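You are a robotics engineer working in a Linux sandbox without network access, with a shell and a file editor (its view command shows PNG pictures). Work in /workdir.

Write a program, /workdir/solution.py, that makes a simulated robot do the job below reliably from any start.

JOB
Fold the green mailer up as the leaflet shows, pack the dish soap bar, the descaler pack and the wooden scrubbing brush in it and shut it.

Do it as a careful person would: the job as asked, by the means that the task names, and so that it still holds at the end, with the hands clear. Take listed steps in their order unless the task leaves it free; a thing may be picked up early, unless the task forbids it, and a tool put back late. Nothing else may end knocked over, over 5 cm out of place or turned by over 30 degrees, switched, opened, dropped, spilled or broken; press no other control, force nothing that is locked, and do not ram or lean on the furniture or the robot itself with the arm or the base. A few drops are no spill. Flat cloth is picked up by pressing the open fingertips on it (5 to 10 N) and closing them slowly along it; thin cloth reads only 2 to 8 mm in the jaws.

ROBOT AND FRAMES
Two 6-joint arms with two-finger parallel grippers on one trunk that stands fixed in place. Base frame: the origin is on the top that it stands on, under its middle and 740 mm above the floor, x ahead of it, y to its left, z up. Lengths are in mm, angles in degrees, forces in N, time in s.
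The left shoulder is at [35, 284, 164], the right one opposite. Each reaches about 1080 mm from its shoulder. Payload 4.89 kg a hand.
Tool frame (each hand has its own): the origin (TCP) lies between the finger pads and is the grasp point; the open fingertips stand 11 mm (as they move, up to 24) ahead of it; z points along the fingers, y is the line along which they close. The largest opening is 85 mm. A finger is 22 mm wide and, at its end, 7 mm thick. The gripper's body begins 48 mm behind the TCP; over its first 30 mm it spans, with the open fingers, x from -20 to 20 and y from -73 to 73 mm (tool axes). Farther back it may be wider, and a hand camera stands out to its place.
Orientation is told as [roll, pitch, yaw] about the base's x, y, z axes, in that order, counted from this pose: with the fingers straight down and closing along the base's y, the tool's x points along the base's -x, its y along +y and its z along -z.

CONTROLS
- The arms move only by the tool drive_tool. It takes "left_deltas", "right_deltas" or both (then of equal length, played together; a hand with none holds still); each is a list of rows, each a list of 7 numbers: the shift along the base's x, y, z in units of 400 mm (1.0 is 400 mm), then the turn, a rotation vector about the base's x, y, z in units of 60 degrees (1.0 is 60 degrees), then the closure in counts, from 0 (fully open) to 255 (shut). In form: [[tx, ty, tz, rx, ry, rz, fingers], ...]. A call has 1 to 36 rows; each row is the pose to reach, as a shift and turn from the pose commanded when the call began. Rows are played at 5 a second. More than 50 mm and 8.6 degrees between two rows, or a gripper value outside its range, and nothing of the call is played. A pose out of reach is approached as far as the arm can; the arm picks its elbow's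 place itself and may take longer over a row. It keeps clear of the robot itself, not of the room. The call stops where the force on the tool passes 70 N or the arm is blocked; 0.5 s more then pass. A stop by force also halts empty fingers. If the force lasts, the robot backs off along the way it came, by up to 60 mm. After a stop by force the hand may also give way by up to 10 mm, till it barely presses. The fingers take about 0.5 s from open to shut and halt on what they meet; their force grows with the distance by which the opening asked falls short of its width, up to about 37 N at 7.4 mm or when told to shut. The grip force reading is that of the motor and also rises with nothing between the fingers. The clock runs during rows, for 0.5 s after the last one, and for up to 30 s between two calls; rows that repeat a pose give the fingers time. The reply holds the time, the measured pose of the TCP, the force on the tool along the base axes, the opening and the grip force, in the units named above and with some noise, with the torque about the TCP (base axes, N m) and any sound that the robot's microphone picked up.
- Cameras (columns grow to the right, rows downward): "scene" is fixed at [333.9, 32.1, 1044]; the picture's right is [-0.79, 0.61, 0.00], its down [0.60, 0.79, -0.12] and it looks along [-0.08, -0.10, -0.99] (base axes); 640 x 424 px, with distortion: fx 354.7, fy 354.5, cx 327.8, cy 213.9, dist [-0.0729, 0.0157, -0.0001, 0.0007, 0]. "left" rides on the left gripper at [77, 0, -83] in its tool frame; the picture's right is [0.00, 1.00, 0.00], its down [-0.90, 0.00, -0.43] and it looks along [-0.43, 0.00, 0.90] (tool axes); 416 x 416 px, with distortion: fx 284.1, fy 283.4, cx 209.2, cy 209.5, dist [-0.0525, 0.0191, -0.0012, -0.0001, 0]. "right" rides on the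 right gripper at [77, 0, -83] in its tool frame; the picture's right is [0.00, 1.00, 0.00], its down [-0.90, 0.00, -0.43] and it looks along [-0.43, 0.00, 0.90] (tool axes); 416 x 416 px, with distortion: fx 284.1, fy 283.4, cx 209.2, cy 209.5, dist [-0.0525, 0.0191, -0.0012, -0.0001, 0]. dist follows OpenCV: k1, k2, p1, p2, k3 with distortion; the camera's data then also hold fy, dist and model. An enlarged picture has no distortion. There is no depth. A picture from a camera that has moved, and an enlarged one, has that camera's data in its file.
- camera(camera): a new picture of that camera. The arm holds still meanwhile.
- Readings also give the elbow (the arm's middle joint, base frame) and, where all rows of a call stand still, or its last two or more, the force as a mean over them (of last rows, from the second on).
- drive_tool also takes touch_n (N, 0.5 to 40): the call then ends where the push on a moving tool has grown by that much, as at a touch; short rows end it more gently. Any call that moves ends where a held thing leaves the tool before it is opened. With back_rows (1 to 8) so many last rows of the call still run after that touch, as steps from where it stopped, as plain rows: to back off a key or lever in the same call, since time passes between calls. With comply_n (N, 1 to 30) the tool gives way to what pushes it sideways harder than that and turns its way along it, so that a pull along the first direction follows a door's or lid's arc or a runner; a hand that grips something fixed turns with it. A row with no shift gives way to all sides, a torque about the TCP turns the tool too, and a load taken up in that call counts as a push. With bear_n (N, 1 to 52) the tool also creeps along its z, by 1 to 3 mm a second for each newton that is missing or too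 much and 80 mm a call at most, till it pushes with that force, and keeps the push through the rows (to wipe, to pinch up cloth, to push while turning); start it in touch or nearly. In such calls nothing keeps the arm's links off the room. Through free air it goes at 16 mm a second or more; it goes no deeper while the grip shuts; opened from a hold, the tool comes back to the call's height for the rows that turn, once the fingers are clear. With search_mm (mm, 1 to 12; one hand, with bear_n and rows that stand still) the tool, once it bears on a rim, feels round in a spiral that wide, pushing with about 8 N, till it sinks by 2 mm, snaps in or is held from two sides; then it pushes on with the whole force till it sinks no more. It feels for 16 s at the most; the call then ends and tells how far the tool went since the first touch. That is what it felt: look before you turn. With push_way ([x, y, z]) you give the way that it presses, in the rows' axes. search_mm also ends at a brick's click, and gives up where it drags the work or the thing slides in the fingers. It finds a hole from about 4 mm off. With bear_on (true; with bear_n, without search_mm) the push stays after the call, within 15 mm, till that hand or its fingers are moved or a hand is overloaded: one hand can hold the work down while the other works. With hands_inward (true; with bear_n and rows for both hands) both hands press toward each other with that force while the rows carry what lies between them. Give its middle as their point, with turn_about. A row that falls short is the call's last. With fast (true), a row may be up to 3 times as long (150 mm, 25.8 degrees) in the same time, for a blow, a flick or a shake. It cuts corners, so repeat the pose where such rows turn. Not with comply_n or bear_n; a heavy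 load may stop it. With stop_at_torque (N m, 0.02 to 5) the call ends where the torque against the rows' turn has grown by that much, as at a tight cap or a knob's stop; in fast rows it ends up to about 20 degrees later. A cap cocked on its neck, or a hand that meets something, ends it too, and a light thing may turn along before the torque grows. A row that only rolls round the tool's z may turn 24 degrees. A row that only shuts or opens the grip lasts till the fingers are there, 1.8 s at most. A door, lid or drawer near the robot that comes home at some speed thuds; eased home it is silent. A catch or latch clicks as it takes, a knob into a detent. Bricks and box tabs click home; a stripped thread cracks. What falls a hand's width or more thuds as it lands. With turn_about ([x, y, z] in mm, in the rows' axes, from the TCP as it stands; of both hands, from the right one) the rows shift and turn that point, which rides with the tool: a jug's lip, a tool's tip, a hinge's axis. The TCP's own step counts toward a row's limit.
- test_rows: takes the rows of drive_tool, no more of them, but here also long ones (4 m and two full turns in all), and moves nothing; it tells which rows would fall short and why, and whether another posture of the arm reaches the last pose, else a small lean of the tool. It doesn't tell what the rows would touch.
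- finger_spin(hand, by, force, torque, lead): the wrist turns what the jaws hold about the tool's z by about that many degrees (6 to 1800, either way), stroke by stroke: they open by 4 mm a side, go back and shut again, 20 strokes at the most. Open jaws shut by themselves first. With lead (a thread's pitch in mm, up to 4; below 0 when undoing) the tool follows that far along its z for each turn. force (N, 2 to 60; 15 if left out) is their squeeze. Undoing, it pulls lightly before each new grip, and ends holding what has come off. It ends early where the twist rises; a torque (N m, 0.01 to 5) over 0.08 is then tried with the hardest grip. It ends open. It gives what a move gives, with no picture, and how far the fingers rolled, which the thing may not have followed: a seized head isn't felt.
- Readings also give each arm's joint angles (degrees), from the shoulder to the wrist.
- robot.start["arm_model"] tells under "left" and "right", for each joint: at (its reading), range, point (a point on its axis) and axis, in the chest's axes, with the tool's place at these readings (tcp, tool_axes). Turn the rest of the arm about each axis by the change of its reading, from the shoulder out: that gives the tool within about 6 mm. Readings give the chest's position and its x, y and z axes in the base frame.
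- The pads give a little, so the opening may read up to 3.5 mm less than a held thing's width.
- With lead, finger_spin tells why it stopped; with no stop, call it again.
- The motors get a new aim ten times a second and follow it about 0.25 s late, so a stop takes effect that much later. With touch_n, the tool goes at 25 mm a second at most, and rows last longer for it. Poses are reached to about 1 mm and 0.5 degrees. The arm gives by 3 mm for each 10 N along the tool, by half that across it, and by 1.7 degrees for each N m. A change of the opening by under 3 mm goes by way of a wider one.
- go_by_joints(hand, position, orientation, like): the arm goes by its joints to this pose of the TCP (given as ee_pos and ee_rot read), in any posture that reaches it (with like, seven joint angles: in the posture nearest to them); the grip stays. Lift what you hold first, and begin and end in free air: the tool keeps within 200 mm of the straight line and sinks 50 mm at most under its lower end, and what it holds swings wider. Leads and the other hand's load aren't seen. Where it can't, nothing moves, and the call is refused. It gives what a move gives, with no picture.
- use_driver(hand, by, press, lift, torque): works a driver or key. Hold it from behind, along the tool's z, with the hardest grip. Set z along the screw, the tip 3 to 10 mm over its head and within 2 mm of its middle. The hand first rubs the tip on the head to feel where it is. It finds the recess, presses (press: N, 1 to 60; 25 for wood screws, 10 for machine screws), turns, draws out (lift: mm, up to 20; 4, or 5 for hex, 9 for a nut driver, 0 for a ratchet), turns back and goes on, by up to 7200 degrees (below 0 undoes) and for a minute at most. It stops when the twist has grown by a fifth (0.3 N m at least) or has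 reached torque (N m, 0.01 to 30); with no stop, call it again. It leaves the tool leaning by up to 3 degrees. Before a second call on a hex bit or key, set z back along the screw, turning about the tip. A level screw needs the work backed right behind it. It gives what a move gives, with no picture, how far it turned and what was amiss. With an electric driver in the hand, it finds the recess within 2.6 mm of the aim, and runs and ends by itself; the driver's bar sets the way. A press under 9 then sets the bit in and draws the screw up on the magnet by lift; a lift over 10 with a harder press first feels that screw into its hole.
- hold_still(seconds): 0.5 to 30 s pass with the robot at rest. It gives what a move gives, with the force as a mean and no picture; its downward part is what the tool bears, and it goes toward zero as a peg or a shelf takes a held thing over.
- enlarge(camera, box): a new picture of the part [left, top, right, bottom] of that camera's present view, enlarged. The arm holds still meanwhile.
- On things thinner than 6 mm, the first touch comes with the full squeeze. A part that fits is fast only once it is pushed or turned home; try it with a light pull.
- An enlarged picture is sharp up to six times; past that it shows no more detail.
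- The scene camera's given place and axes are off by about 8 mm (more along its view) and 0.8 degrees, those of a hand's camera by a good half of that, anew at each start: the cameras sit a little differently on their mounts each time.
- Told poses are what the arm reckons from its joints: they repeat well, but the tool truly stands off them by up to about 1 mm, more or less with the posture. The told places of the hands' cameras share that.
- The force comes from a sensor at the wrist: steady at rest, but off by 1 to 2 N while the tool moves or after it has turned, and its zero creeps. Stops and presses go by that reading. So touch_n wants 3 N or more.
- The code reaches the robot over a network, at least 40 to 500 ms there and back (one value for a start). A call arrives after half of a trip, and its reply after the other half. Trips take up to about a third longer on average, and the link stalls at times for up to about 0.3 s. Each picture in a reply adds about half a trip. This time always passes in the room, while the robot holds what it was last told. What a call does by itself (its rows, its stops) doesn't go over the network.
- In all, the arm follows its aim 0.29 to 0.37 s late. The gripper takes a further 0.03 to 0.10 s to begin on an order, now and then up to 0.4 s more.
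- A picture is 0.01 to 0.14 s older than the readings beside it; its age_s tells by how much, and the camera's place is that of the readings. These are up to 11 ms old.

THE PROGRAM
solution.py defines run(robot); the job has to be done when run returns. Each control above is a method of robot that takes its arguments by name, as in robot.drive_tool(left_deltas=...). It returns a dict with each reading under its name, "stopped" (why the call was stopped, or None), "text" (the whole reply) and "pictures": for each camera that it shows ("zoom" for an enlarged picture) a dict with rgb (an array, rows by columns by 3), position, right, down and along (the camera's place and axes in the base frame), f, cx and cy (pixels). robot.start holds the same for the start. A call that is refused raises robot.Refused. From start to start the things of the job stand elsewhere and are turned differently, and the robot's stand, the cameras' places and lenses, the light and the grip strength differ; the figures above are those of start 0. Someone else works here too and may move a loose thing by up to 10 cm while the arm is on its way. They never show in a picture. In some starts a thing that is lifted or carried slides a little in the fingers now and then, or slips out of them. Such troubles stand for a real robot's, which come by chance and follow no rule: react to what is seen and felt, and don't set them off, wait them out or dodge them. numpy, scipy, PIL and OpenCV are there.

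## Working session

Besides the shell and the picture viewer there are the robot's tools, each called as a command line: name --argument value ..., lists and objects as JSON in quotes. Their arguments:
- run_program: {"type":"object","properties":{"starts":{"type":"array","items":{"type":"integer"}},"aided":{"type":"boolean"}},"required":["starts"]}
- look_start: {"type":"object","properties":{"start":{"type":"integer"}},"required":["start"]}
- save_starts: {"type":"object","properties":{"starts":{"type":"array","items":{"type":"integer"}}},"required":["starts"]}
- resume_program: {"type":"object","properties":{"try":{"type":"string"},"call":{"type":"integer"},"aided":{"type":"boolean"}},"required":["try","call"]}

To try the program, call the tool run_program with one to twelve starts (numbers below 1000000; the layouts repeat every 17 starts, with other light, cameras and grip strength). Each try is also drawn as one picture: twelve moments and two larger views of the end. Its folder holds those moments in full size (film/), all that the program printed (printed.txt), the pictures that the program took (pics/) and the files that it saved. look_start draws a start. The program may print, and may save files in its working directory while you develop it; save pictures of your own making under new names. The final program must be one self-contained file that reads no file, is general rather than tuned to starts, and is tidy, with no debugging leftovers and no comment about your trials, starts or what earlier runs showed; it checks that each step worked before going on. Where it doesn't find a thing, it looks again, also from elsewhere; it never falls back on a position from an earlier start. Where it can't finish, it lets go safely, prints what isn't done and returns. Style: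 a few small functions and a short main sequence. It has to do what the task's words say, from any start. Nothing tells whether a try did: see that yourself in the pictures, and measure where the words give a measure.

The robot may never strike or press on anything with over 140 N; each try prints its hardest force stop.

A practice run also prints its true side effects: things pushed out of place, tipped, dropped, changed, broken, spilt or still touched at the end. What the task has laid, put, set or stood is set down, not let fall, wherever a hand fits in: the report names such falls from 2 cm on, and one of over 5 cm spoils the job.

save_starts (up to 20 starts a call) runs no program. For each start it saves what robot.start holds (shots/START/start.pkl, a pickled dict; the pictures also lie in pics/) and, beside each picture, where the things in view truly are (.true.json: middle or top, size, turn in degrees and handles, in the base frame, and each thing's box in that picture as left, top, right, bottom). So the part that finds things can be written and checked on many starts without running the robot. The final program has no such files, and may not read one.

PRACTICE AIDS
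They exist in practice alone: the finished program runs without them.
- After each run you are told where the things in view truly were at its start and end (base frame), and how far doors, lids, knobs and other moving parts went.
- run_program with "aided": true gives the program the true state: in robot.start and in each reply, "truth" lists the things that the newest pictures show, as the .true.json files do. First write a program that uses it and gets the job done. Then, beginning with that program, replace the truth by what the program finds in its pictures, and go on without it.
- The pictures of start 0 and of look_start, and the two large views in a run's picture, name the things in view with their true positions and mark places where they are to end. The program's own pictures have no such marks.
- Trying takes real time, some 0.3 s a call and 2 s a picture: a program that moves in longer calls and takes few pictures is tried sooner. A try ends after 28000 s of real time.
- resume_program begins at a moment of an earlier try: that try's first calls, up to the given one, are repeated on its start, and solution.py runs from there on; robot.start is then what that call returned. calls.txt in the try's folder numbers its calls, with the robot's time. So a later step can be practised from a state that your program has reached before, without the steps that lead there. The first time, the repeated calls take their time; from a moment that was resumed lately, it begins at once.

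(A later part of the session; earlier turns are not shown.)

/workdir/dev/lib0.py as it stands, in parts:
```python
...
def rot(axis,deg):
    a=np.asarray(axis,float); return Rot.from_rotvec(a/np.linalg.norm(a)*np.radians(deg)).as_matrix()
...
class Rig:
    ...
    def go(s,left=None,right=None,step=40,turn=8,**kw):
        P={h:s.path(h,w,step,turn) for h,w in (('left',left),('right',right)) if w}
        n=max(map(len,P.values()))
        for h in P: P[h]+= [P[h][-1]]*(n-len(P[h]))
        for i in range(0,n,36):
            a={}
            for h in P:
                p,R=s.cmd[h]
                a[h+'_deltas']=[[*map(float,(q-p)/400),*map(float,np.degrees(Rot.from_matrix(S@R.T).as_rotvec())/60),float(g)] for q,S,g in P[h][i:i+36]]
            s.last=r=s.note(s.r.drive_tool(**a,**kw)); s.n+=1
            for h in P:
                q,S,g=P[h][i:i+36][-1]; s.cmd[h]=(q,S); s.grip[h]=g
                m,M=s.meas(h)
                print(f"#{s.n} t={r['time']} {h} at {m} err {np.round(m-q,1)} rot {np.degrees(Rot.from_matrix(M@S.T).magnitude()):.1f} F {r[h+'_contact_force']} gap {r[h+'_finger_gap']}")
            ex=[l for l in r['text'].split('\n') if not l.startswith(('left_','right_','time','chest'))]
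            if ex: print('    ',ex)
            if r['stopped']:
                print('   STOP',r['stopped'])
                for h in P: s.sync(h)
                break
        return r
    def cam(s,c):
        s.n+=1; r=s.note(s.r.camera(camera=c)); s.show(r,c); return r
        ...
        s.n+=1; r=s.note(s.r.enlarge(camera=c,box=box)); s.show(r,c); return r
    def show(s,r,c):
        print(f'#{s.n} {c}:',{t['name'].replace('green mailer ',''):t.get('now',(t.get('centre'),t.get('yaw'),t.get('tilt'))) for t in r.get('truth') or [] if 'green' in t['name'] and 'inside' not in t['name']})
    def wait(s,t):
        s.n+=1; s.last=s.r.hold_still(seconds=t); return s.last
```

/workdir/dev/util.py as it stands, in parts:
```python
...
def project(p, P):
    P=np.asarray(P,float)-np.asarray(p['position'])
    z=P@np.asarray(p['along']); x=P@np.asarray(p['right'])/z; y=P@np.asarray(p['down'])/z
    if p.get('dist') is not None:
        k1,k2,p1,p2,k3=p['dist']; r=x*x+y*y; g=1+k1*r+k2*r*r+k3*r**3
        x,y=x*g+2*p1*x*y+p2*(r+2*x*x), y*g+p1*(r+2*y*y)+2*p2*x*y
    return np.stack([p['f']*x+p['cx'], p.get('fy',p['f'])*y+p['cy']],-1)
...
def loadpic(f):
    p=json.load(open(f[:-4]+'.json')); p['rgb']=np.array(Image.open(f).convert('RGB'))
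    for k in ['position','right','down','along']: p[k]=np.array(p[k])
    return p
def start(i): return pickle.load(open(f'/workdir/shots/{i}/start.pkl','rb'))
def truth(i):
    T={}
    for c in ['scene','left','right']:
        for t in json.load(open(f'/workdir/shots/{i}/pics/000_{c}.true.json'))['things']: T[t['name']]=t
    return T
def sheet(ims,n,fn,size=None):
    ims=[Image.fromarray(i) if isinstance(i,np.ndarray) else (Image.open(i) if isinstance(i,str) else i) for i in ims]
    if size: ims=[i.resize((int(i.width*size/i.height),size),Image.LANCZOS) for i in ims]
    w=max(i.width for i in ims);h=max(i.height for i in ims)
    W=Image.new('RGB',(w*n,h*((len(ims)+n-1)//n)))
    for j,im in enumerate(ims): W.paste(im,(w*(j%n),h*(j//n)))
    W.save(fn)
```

View /workdir/dev/a.png

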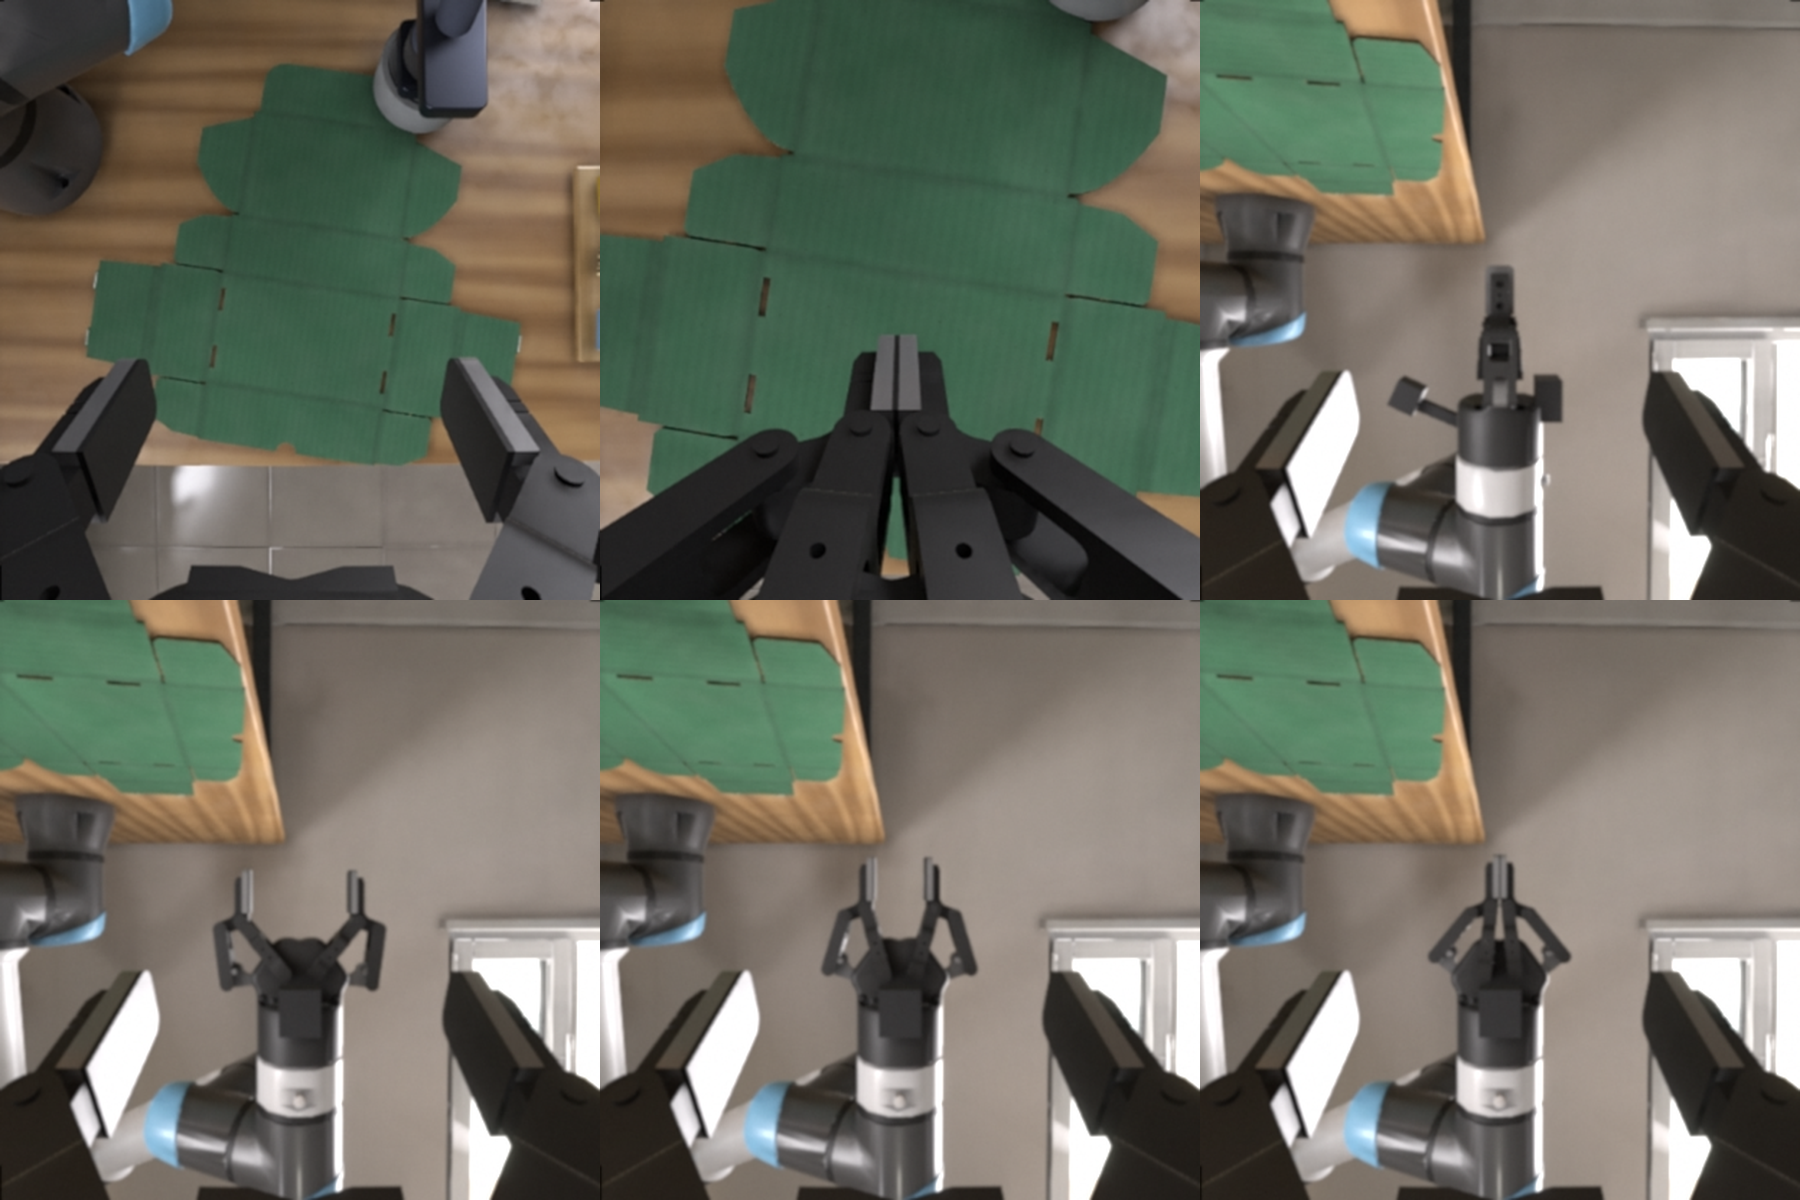

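View /workdir/dev/b.png

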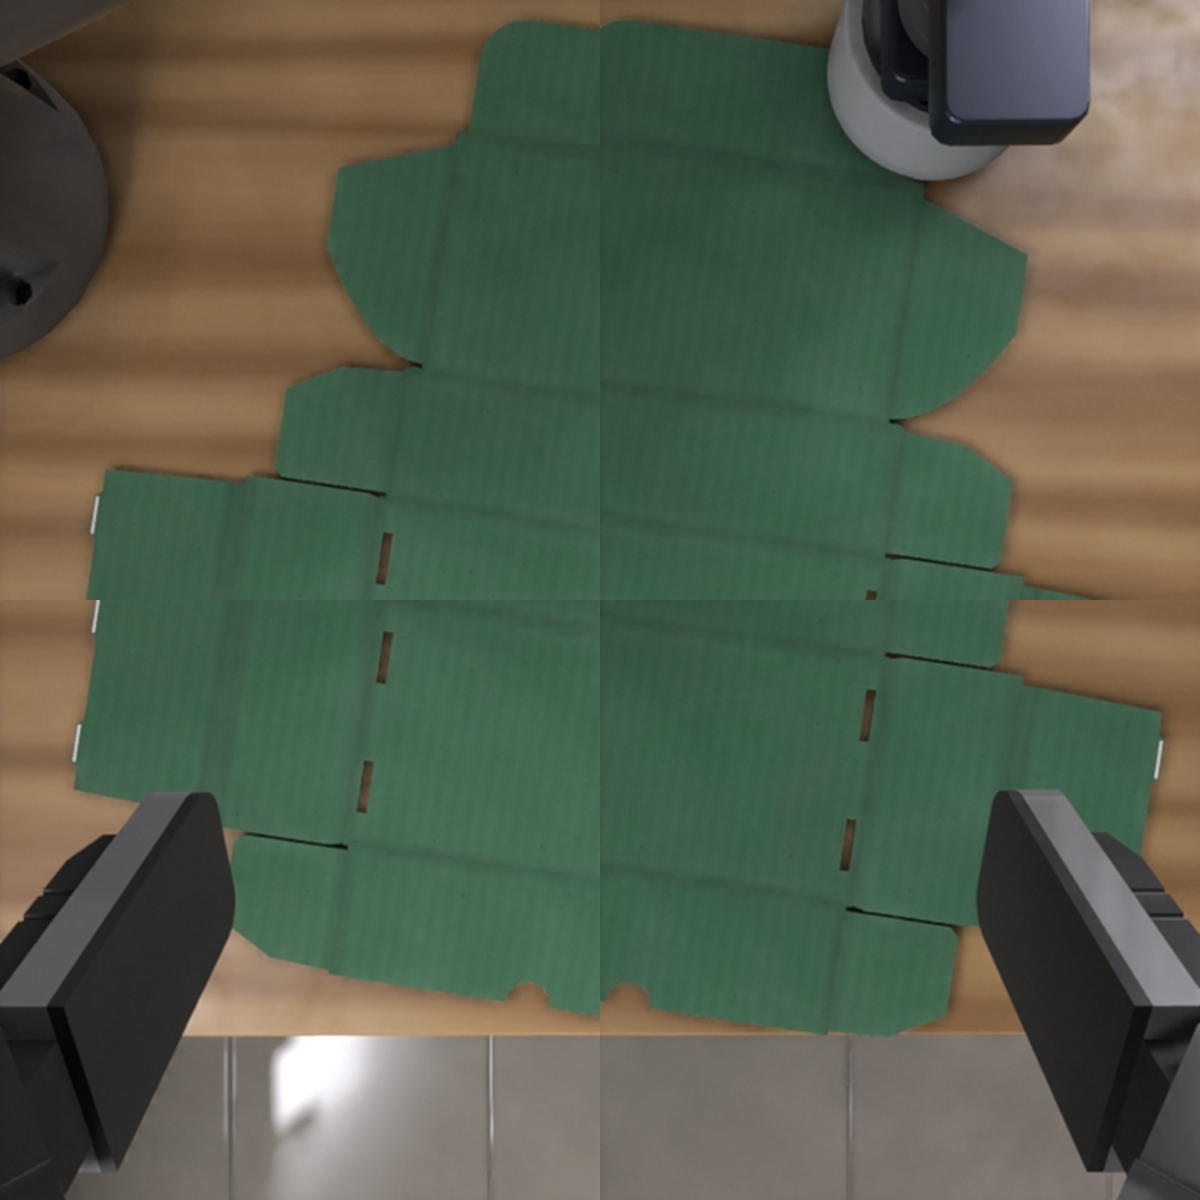

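```bash
cd /workdir/dev; python3 -c "
from util import *
d='../runs/003_start16/pics/'
a=np.radians(81.1); M=np.array([[np.cos(a),np.sin(a),0],[-np.sin(a),np.cos(a),0],[0,0,1]]); c=np.array([273,-127.7,0])
s=0.4
U,V=np.meshgrid(np.arange(-260,260,s),np.arange(320,-140,-s))
P=np.stack([U,V,0*U+3],-1)@M+c
out=np.zeros(U.shape+(3,),np.uint8)
for n in ['008','009','010','011']:
    p=loadpic(d+n+'_zoom.png'); uv=project(p,P).astype(np.float32)
    im=cv2.remap(p['rgb'],uv[...,0],uv[...,1],cv2.INTER_CUBIC); ok=(uv.min(-1)>2)&(uv.max(-1)<p['rgb'].shape[0]-3)
    out[ok]=im[ok]
for u in range(-260,260,20):
    out[:,int((u+260)/s)]=out[:,int((u+260)/s)]//2+(100 if u%100==0 else 40)
    cv2.putText(out,str(u),(int((u+260)/s)-12,12),0,.4,(255,255,255))
for v in range(320,-140,-20):
    out[int((320-v)/s)]=out[int((320-v)/s)]//2+(100 if v%100==0 else 40)
    cv2.putText(out,str(v),(0,int((320-v)/s)),0,.4,(255,255,255))
Image.fromarray(out).save('a.png')
ims=[]
for n in ['014','016','019','021']:
    p=loadpic(d+n+'_left.png')
    s=.45
    A,B=np.meshgrid(np.arange(-110,110,s),np.arange(300,-40,-s))
    uv=project(p,np.stack([450.3+A,0*A-100.3,150+B],-1)).astype(np.float32)
    out=cv2.remap(p['rgb'],uv[...,0],uv[...,1],cv2.INTER_CUBIC)
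    for u in range(-100,110,20):
        out[:,int((u+110)/s),0]=200; cv2.putText(out,str(u),(int((u+110)/s)-12,12),0,.4,(255,255,0))
    for v in range(280,-40,-20):
        out[int((300-v)/s),:,0]=200; cv2.putText(out,str(v),(0,int((300-v)/s)),0,.4,(255,255,0))
    ims.append(out)
sheet(ims,4,'b.png')
"
```

```text
(no output)
```

View /workdir/dev/a.png

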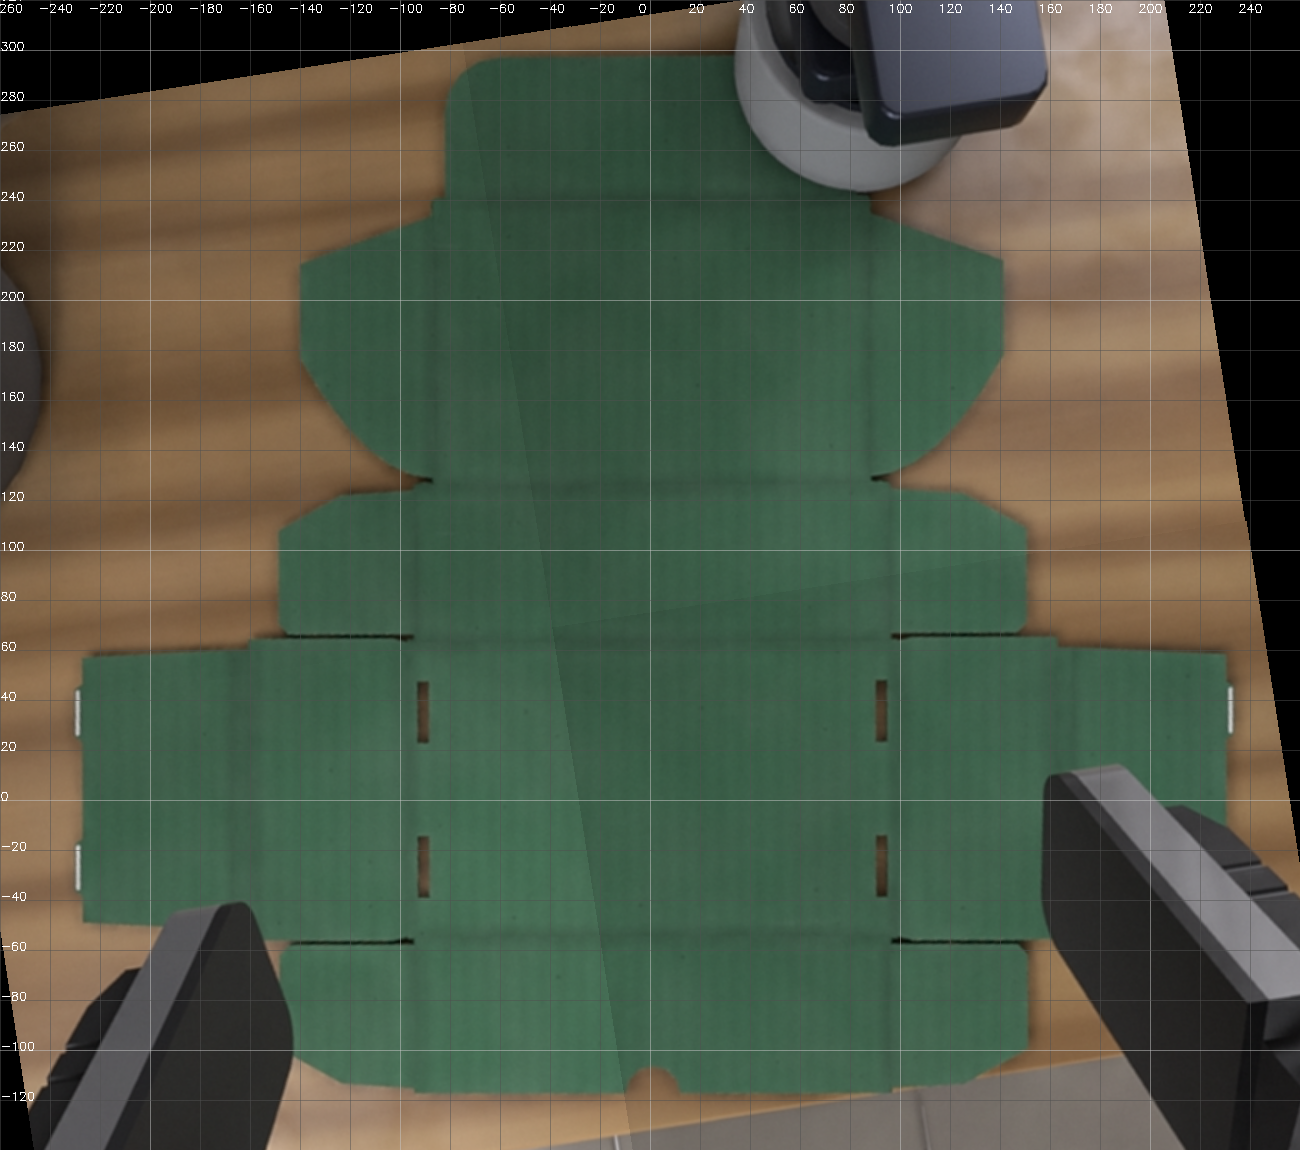

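View /workdir/dev/b.png

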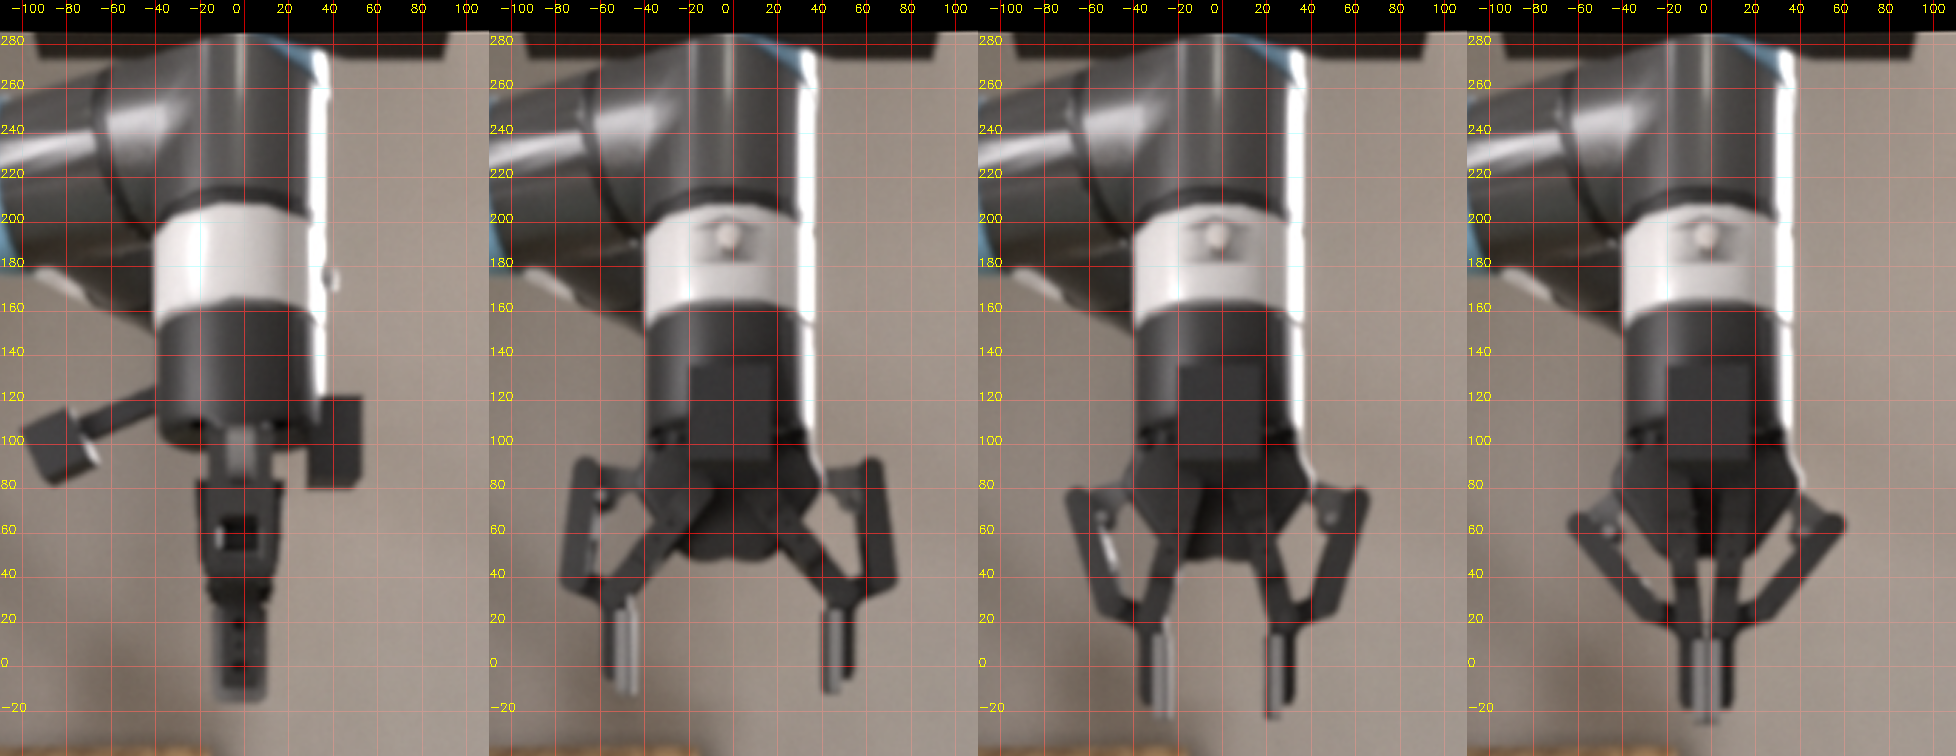

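```bash
cd /workdir; python3 - <<'E'
s=open('dev/lib0.py').read()
s=s.replace("DOWN=np","_log=open('log.txt','w')\ndef print(*a):\n    _log.write(' '.join(map(str,a))+'\\n'); _log.flush()\nnp.set_printoptions(suppress=True,precision=1)\nDOWN=np")
s=s.replace("('left_','right_','time','chest')","('left_','right_','time','chest','left joints allow','right joints allow')")
s=s.replace("""                print(f"#{s.n} t={r['time']} {h} at {m} err {np.round(m-q,1)} rot {np.degrees(Rot.from_matrix(M@S.T).magnitude()):.1f} F {r[h+'_contact_force']} gap {r[h+'_finger_gap']}")
""","""                print(f"#{s.n} {s.tag} {h[0]} err {s.M.T@(m-q)} {np.degrees(Rot.from_matrix(M@S.T).magnitude()):.1f} FL {s.M.T@r['left_contact_force']} FR {s.M.T@r['right_contact_force']} gap {r[h+'_finger_gap']}", s.state(r) if h==list(P)[-1] else '')
""")
s=s.replace("s.n=0","s.n=0; s.M=np.eye(3); s.tag=''")
i=s.index("    def show"); j=s.index("    def wait")
s=s[:i]+'''    def state(s,r):
        o=[]
        for t in sorted(r.get('truth') or [],key=lambda t:t['name']):
            n=t['name']
            if n=='green mailer': o.append(f"box{[int(x) for x in t['centre']]},{t['yaw']:.0f},{t['tilt']:.0f}")
            elif 'now' in t and abs(t['now'])>0.5: o.append(''.join(w[0] for w in n.split()[2:]).upper()+f"{t['now']:.0f}")
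        return ' '.join(o)
    def show(s,r,c): print(f'#{s.n} cam {c}:',s.state(r))
    def frame(s,c=None,yaw=None):
        t=s.T['green mailer']; s.c=np.array([*(t['centre'][:2] if c is None else c),0.]); s.M=rot(Z,t['yaw'] if yaw is None else yaw)
    def tip(s,p,lean=(0,0),xdir=(0,1,0),grip=255,reach=24):
        """tip at p (box frame); the body leans towards (u,v) by that many degrees; camera side towards xdir"""
        a=np.hypot(*lean); up=Z if a==0 else rot(np.cross(Z,[*lean,0]),a)@Z
        z=-up; x=np.asarray(xdir,float); x=x-z*(x@z); x/=np.linalg.norm(x)
        R=s.M@np.stack([x,np.cross(z,x),z],1)
        return (s.c+s.M@np.asarray(p,float)-reach*R[:,2],R,grip)
'''+s[j:]
open('dev/lib0.py','w').write(s)
E
cat > dev/e2.py <<'E'
def run(robot):
    g=Rig(robot); g.frame((273,-127.7),81.1); t=g.tip
    H=dict(lean=(25,10),xdir=(1,0,0))
    g.go(left=[t((50,20,150),**H),t((50,20,12),**H)],right=[t((-50,-135,150),(-10,-5),(-1,0,0)),t((-50,-135,20),(0,-5),(-1,0,0))])
    g.go(left=[t((50,20,5),**H)],step=3)
    g.go(left=[t((50,20,-2),**H)],step=2)
    g.cam('scene'); g.cam('left'); g.cam('right')
    def edge(a,inter,lean):
        # leading face touches the wall's edge 2.5 mm above the tip
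        r=np.radians(a); L=62.7-inter
        e=np.array([-50,-58.75-L*np.cos(r),1.5+L*np.sin(r)])
        l=np.radians(lean); up=np.array([0,-np.sin(l),np.cos(l)]); n=np.array([0,np.cos(l),np.sin(l)])
        return t(e-7*n-0.5*up,(0,-lean),(-1,0,0))
    g.go(right=[edge(0,-5,0)],step=4)
    for k in (-2,-1,0,1,2): 
        g.tag=f'in{k}'; g.go(right=[edge(0,k,0)],step=2)
    for a in (3,6,10,15,20,30):
        g.tag=f'a{a}'; g.go(right=[edge(a,2,a)],step=3,turn=4)
    g.cam('scene'); g.cam('left'); g.cam('right')
    for k in (4,8,14):
        g.tag=f'in{k}'; g.go(right=[edge(30+k,k,30+k/2)],step=3)
    g.cam('right')
    def push(a,L=48,lean=37):
        r=np.radians(a)
        e=np.array([-50,-58.75-L*np.cos(r)-1.5*np.sin(r),1.5+L*np.sin(r)-1.5*np.cos(r)])
        l=np.radians(lean); n=np.array([0,np.cos(l),np.sin(l)])
        return t(e-7*n,(0,-lean),(-1,0,0))
    for top in (60,90,110,130):
        g.tag=f'top{top}'; g.go(right=[push(a) for a in range(50,top+1,5)]); g.cam('right')
        g.go(right=[push(a) for a in range(top,19,-10)]); g.cam('right')
        g.wait(10); g.cam('right')
E
cat dev/lib0.py dev/e2.py > solution.py
cat > last.sh <<'E'
#!/bin/bash
ls -d /workdir/runs/* | tail -${1:-1} | head -1
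E
chmod +x last.sh
```

```text
(no output)
```

run_program --starts '[16]' --aided true

```text
start 16: the program ran to its end; ended at 106 s after 49 calls; force stops 0; side effects: parcel is still touched; picture: runs/004_start16/film.png
truly, at the start (base frame, mm): green mailer middle [273.0, -128.0, 2.0], turned 81.0 degrees; dish soap bar middle [120.0, 227.0, 18.0], turned -86.0 degrees; green mailer inside top [269.0, -127.0, 3.0], turned 81.0 degrees; descaler pack middle [264.0, 228.0, 18.0], turned -91.0 degrees; wooden scrubbing brush middle [192.0, 227.0, 19.0], turned -92.0 degrees; green mailer right front ear middle [380.0, -22.0, 2.0], turned to -0.0 degrees (shut 90.0, open 0.0); green mailer front wall middle [362.0, -142.0, 2.0], turned to 0.0 degrees (shut 90.0, open 0.0); green mailer right outer wall middle [293.0, 1.0, 2.0], turned to -0.0 degrees (shut 90.0, open 0.0); green mailer right wall top middle [299.0, 35.0, 2.0], turned to 0.0 degrees (shut 90.0, open 0.0); green mailer right inner wall middle [304.0, 69.0, 2.0], turned to 0.0 degrees (shut 90.0, open 0.0); green mailer left front ear middle [342.0, -262.0, 2.0], turned to -0.0 degrees (shut 90.0, open 0.0)
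truly, at the end (base frame, mm): green mailer middle [273.0, -128.0, 2.0], turned 81.0 degrees; dish soap bar middle [120.0, 227.0, 18.0], turned -86.0 degrees; green mailer inside top [270.0, -128.0, 3.0], turned 81.0 degrees; descaler pack middle [264.0, 228.0, 18.0], turned -91.0 degrees; green mailer front wall middle [363.0, -142.0, 2.0], turned to 0.0 degrees (shut 90.0, open 0.0); green mailer right outer wall middle [294.0, 0.0, 2.0], turned to 0.0 degrees (shut 90.0, open 0.0); green mailer left front ear middle [342.0, -262.0, 2.0], turned to -0.0 degrees (shut 90.0, open 0.0); green mailer right back ear middle [204.0, 5.0, 2.0], turned to 0.0 degrees (shut 90.0, open 0.0); green mailer back wall middle [184.0, -114.0, 2.0], turned to 0.0 degrees (shut 90.0, open 0.0); green mailer right wall top middle [299.0, 35.0, 2.0], turned to -0.0 degrees (shut 90.0, open 0.0); green mailer right front ear middle [381.0, -23.0, 2.0], turned to 0.0 degrees (shut 90.0, open 0.0); green mailer right inner wall middle [305.0, 68.0, 2.0], turned to -0.0 degrees (shut 90.0, open 0.0); green mailer left outer wall middle [253.0, -257.0, 2.0], turned to 0.0 degrees (shut 90.0, open 0.0); green mailer right lid wing middle [113.0, 9.0, 2.0], turned to 0.0 degrees (shut 90.0, open 0.0); green mailer lid middle [96.0, -100.0, 2.0], turned to -0.0 degrees (shut 90.0, open 0.0); green mailer left wall top middle [248.0, -291.0, 2.0], turned to -0.0 degrees (shut 90.0, open 0.0)
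truly, parts that move: green mailer right front ear turns from 90 (shut) to 0 (open) degrees: -0 at the start, -0 to -0 on the way, 0 at the end; green mailer front wall turns from 90 (shut) to 0 (open) degrees: 0 at the start, 0 to 0 on the way, 0 at the end; green mailer right outer wall turns from 90 (shut) to 0 (open) degrees: -0 at the start, -0 to -0 on the way, 0 at the end; green mailer right wall top turns from 90 (shut) to 0 (open) degrees: 0 at the start, 0 to 0 on the way, -0 at the end; green mailer right inner wall turns from 90 (shut) to 0 (open) degrees: 0 at the start, 0 to 0 on the way, -0 at the end; green mailer left front ear turns from 90 (shut) to 0 (open) degrees: -0 at the start, -0 to -0 on the way, -0 at the end; green mailer right back ear turns from 90 (shut) to 0 (open) degrees: 0 at the start, 0 to 0 on the way, 0 at the end; green mailer back wall turns from 90 (shut) to 0 (open) degrees: -0 at the start, -0 to -0 on the way, 0 at the end
```

```bash
cd /workdir; cat $(./last.sh)/log.txt
```

```text
#1  l err [0.5 0.7 0.1] 0.2 FL [ 0.7 -4.6 -2.5] FR [-0.6 -4.5  0.9] gap 0.0 
#1  r err [ 0.1  0.3 -0.1] 0.2 FL [ 0.7 -4.6 -2.5] FR [-0.6 -4.5  0.9] gap 0.0 box[273, -128, 2],81,0
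#2  l err [0.1 0.3 2.5] 0.1 FL [ 1.3 -3.6  4. ] FR [-0.5 -4.5  0.6] gap 0.0 box[273, -128, 2],81,0
#3  l err [0.2 0.4 9.1] 0.4 FL [ 2.7 -0.7 21.8] FR [-0.4 -4.5  0.8] gap 0.0 box[273, -128, 2],81,0
#4 cam scene: box[273, -128, 2],81,0
#5 cam left: box[273, -128, 2],81,0
#6 cam right: box[273, -128, 2],81,0
#7  r err [0.  0.  0.2] 0.3 FL [ 2.7 -0.8 21.9] FR [-0.2 -4.6  0.9] gap 0.0 box[273, -128, 2],81,0
#8 in-2 r err [0.2 0.4 0.6] 0.3 FL [ 3.  -0.5 21.8] FR [-0.3 -4.5  0.5] gap 0.0 box[273, -128, 2],81,0
#9 in-1 r err [ 0.2 -0.7  0.6] 0.3 FL [ 3.  -0.9 22. ] FR [-0.3 -4.4  0. ] gap 0.0 box[273, -128, 2],81,0
#10 in0 r err [ 0.4 -0.4  0.5] 0.3 FL [ 2.9 -0.9 21.9] FR [-0.2 -4.7  0.3] gap 0.0 box[273, -128, 2],81,0
#11 in1 r err [ 0.8 -0.2  0.5] 0.3 FL [ 2.7 -1.2 22. ] FR [-0.4 -4.7  0.5] gap 0.0 box[273, -128, 2],81,0
#12 in2 r err [ 0.4 -0.6  0.6] 0.2 FL [ 2.7 -1.2 21.9] FR [ 0.7 -5.9  2.6] gap 0.0 box[273, -128, 2],81,0
#13 a3 r err [ 0.1 -0.2  0.1] 0.2 FL [ 2.9 -1.2 21.6] FR [-0.5 -4.7  0.1] gap 0.0 box[273, -128, 2],81,0
#14 a6 r err [-0.   0.6  0. ] 0.2 FL [ 3.1 -1.1 22.1] FR [-0.6 -4.4 -0.2] gap 0.0 box[273, -128, 2],81,0
#15 a10 r err [ 0.4 -0.   0.3] 0.3 FL [ 3.  -1.5 21.9] FR [-0.2 -5.1 -0.3] gap 0.0 box[273, -128, 2],81,0
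#16 a15 r err [ 0.7 -0.2  0.2] 0.2 FL [ 2.8 -1.1 21.8] FR [-0.8 -4.8 -0.4] gap 0.0 box[273, -128, 2],81,0
#17 a20 r err [0.1 0.1 0.4] 0.1 FL [ 3.2 -1.  22. ] FR [-0.8 -4.8  0. ] gap 0.0 box[273, -128, 2],81,0
#18 a30 r err [ 0.3 -0.1  0.2] 0.2 FL [ 2.4 -1.  21.7] FR [-0.4 -5.6 -0.6] gap 0.0 box[273, -128, 2],81,0
#19 cam scene: box[273, -128, 2],81,0
#20 cam left: box[273, -128, 2],81,0
#21 cam right: box[273, -128, 2],81,0
#22 in4 r err [ 0.4 -0.1 -0.4] 0.2 FL [ 2.7 -1.3 21.4] FR [-0.9 -5.6 -0.3] gap 0.0 box[273, -128, 2],81,0
#23 in8 r err [0.2 0.2 0.2] 0.2 FL [ 2.6 -1.4 21.4] FR [-0.8 -6.  -0.4] gap 0.0 box[273, -128, 2],81,0
#24 in14 r err [-0.2  0.1  0.3] 0.3 FL [ 2.9 -1.5 21.2] FR [-0.9 -5.8 -0.1] gap 0.0 box[273, -128, 2],81,0
#25 cam right: box[273, -128, 2],81,0
#26 top60 r err [ 0.3  0.6 -0.4] 0.3 FL [ 2.9 -1.6 21.3] FR [-1.  -5.7 -0.3] gap 0.0 box[273, -128, 2],81,0
#27 cam right: box[273, -128, 2],81,0
#28 top60 r err [0.  0.3 0. ] 0.2 FL [ 2.9 -1.7 21.4] FR [-0.9 -5.2  0.2] gap 0.0 box[273, -128, 2],81,0
#29 cam right: box[273, -128, 2],81,0
#31 cam right: box[273, -128, 2],81,0
#32 top90 r err [ 0.7 -0.1  0.5] 0.2 FL [ 2.3 -2.  20.8] FR [-1.3 -6.2 -0.3] gap 0.0 box[273, -128, 2],81,0
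#33 cam right: box[273, -128, 2],81,0
#34 top90 r err [0.4 0.3 0. ] 0.2 FL [ 2.6 -1.8 21. ] FR [-0.9 -5.3 -0.1] gap 0.0 box[273, -128, 2],81,0
#35 cam right: box[273, -128, 2],81,0
#37 cam right: box[273, -128, 2],81,0
#38 top110 r err [ 0.6 -0.2 -0.2] 0.3 FL [ 2.2 -2.  20.7] FR [-1.  -5.8  0.5] gap 0.0 box[273, -128, 2],81,0
#39 cam right: box[273, -128, 2],81,0
#40 top110 r err [ 0.1 -0.  -0.2] 0.2 FL [ 2.1 -1.8 20.5] FR [-1.2 -5.3  0.4] gap 0.0 box[273, -128, 2],81,0
#41 cam right: box[273, -128, 2],81,0
#43 cam right: box[273, -128, 2],81,0
#44 top130 r err [ 0.4  0.  -0.3] 0.3 FL [ 1.7 -1.9 20.5] FR [-1.  -5.9  0.3] gap 0.0 box[273, -128, 2],81,0
#45 cam right: box[273, -128, 2],81,0
#46 top130 r err [ 1.  -0.2 -0.4] 0.2 FL [ 1.7 -1.9 20.9] FR [-1.1 -5.2  0.3] gap 0.0 box[273, -128, 2],81,0
#47 cam right: box[273, -128, 2],81,0
#49 cam right: box[273, -128, 2],81,0
```

```bash
cd /workdir/dev; cat > sh.py <<'E'
import sys,glob,subprocess
from util import *
# usage: sh.py run ncols size idx...
r=sys.argv[1]
d=sorted(glob.glob('/workdir/runs/*'))[int(r)] if r.startswith('-') else glob.glob(f'/workdir/runs/{int(r):03d}_*')[0]
f=sorted(glob.glob(d+'/pics/*.png'),key=lambda x:(int(x.split('/')[-1].split('_')[0]),x))
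f=[x for x in f if not x.split('/')[-1].startswith('000')]
idx=[]
for a in sys.argv[4:]:
    if ':' in a: idx+=list(range(len(f)))[slice(*[int(x) if x else None for x in a.split(':')])]
    else: idx.append(int(a))
idx=idx or range(len(f))
ims=[]
for i in idx:
    im=Image.open(f[i]).convert('RGB'); S=int(sys.argv[3])
    if im.width>im.height: im=im.crop(((im.width-im.height)//2,0,(im.width+im.height)//2,im.height))
    im=np.array(im.resize((S,S),Image.LANCZOS)); cv2.putText(im,f'{i} '+f[i].split('/')[-1][:-4],(4,16),0,.55,(255,255,0),1); ims.append(im)
sheet(ims,int(sys.argv[2]),'/workdir/dev/a.png'); print(d,len(f))
E
python3 sh.py -1 3 450 0:6
```

```text
/workdir/runs/004_start16 19
```

View /workdir/dev/a.png

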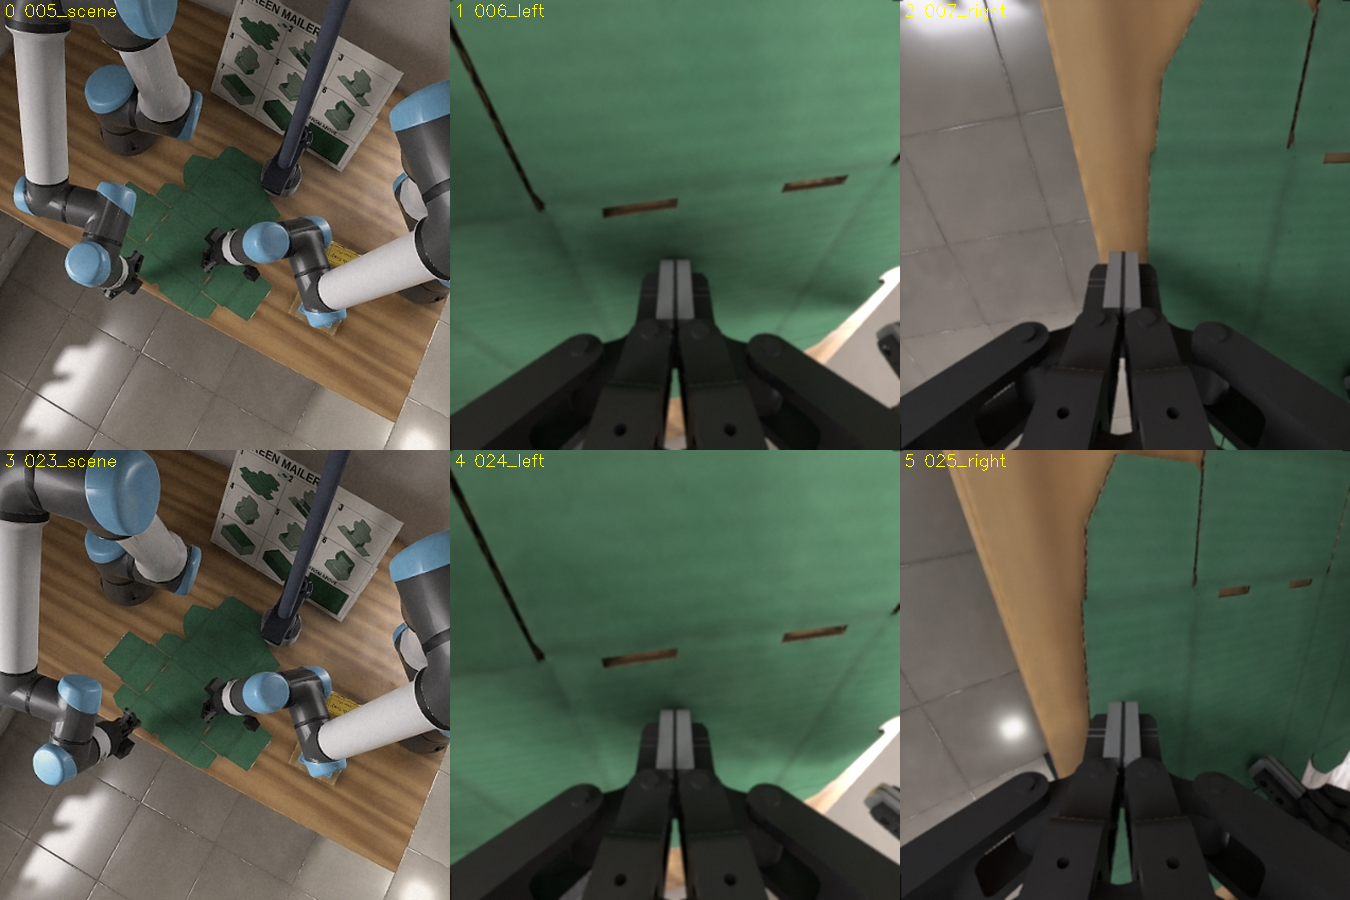

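save_starts --starts '[33,50,67,84,101]'

```text
shots/33: start.pkl, pics/000_scene.true.json, pics/000_right.true.json, pics/000_left.true.json
shots/50: start.pkl, pics/000_scene.true.json, pics/000_right.true.json, pics/000_left.true.json
shots/67: start.pkl, pics/000_scene.true.json, pics/000_right.true.json, pics/000_left.true.json
shots/84: start.pkl, pics/000_scene.true.json, pics/000_right.true.json, pics/000_left.true.json
shots/101: start.pkl, pics/000_scene.true.json, pics/000_right.true.json, pics/000_left.true.json
```

```bash
cd /workdir/dev; python3 -c "
from util import *
for i in [16,33,50,67,84,101]:
    s=start(i); T=truth(i); print(i,s['pictures']['scene']['position'],s['pictures']['scene']['f'],s['left_ee_pos'],T['green mailer']['centre'],T['green mailer']['yaw'],T['green mailer']['size'],T['dish soap bar']['centre'])
"
```

```text
16 [ 413.1   97.9 1091.7] 427.8 [541.1, 377.8, 247.5] [273.0, -128.0, 2.0] 81.0 [196.0, 118.0, 3.0] [120.0, 227.0, 18.0]
33 [ 416.9   98.9 1173.9] 462.7 [669.5, 431.1, 255.6] [273.0, -128.0, 2.0] 81.0 [196.0, 118.0, 3.0] [120.0, 227.0, 18.0]
50 [ 383.9   41.2 1129.6] 448.3 [561.3, 384.6, 313.1] [273.0, -128.0, 2.0] 81.0 [196.0, 118.0, 3.0] [120.0, 227.0, 18.0]
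67 [ 373.    18.9 1115.2] 453.4 [568.3, 368.7, 240.4] [273.0, -128.0, 2.0] 81.0 [196.0, 118.0, 3.0] [120.0, 227.0, 18.0]
84 [ 369.8   50.5 1146.3] 444.1 [590.3, 404.3, 293.8] [273.0, -128.0, 2.0] 81.0 [196.0, 118.0, 3.0] [120.0, 227.0, 18.0]
101 [552.5 136.  999.1] 453.9 [502.5, 338.8, 281.1] [273.0, -128.0, 2.0] 81.0 [196.0, 118.0, 3.0] [120.0, 227.0, 18.0]
```

```bash
cd /workdir; cat >> dev/lib0.py <<'E'
def variant(robot):
    return int(np.argmin(abs(np.array([427.8,462.7,448.3,453.4,444.1,453.9])-robot.start['pictures']['scene']['f'])))
E
cat > dev/e3.py <<'E'
def run(robot):
    V=variant(robot)
    g=Rig(robot); g.frame((273,-127.7),81.1); t=g.tip
    H=dict(lean=(25,10),xdir=(1,0,0))
    K=[dict(lean=(0,0),xdir=(-1,0,0)),dict(lean=(0,0),xdir=(0,-1,0)),dict(lean=(0,-6),xdir=(-1,0,0),grip=128,reach=22),dict(lean=(0,6),xdir=(-1,0,0))][V]
    v0=[-133,-137,-104,-133][V]; z0=[2,2,5,3][V]
    g.go(left=[t((50,20,150),**H),t((50,20,12),**H)],right=[t((-60,v0,150),**K),t((-60,v0,20),**K)])
    g.go(left=[t((50,20,-2),**H)],right=[t((-60,v0,z0+1),**K)],step=4)
    F=lambda:g.M.T@g.last['right_contact_force']
    F0=F(); z=z0
    for i in range(7):
        g.tag=f'z{z}'; g.go(right=[t((-60,v0,z),**K)])
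        if F()[2]-F0[2]>2: break
        z-=1
    z+=(F()[2]-F0[2])*.3+.3
    v=v0
    for i in range(11):
        v+=1; g.tag=f'z{z:.1f} v{v}'; g.go(right=[t((-60,v,z),**K)])
        if F0[1]-F()[1]>6: break
    for a in (1,3,6,10,15,20,25,30):
        g.tag=f'a{a}'; r=np.radians(a); g.go(right=[t((-60,v+62.7*(1-np.cos(r)),z+62.7*np.sin(r)),**K)],step=3)
    g.cam('right')
E
cat dev/lib0.py dev/e3.py > solution.py
```

```text
(no output)
```

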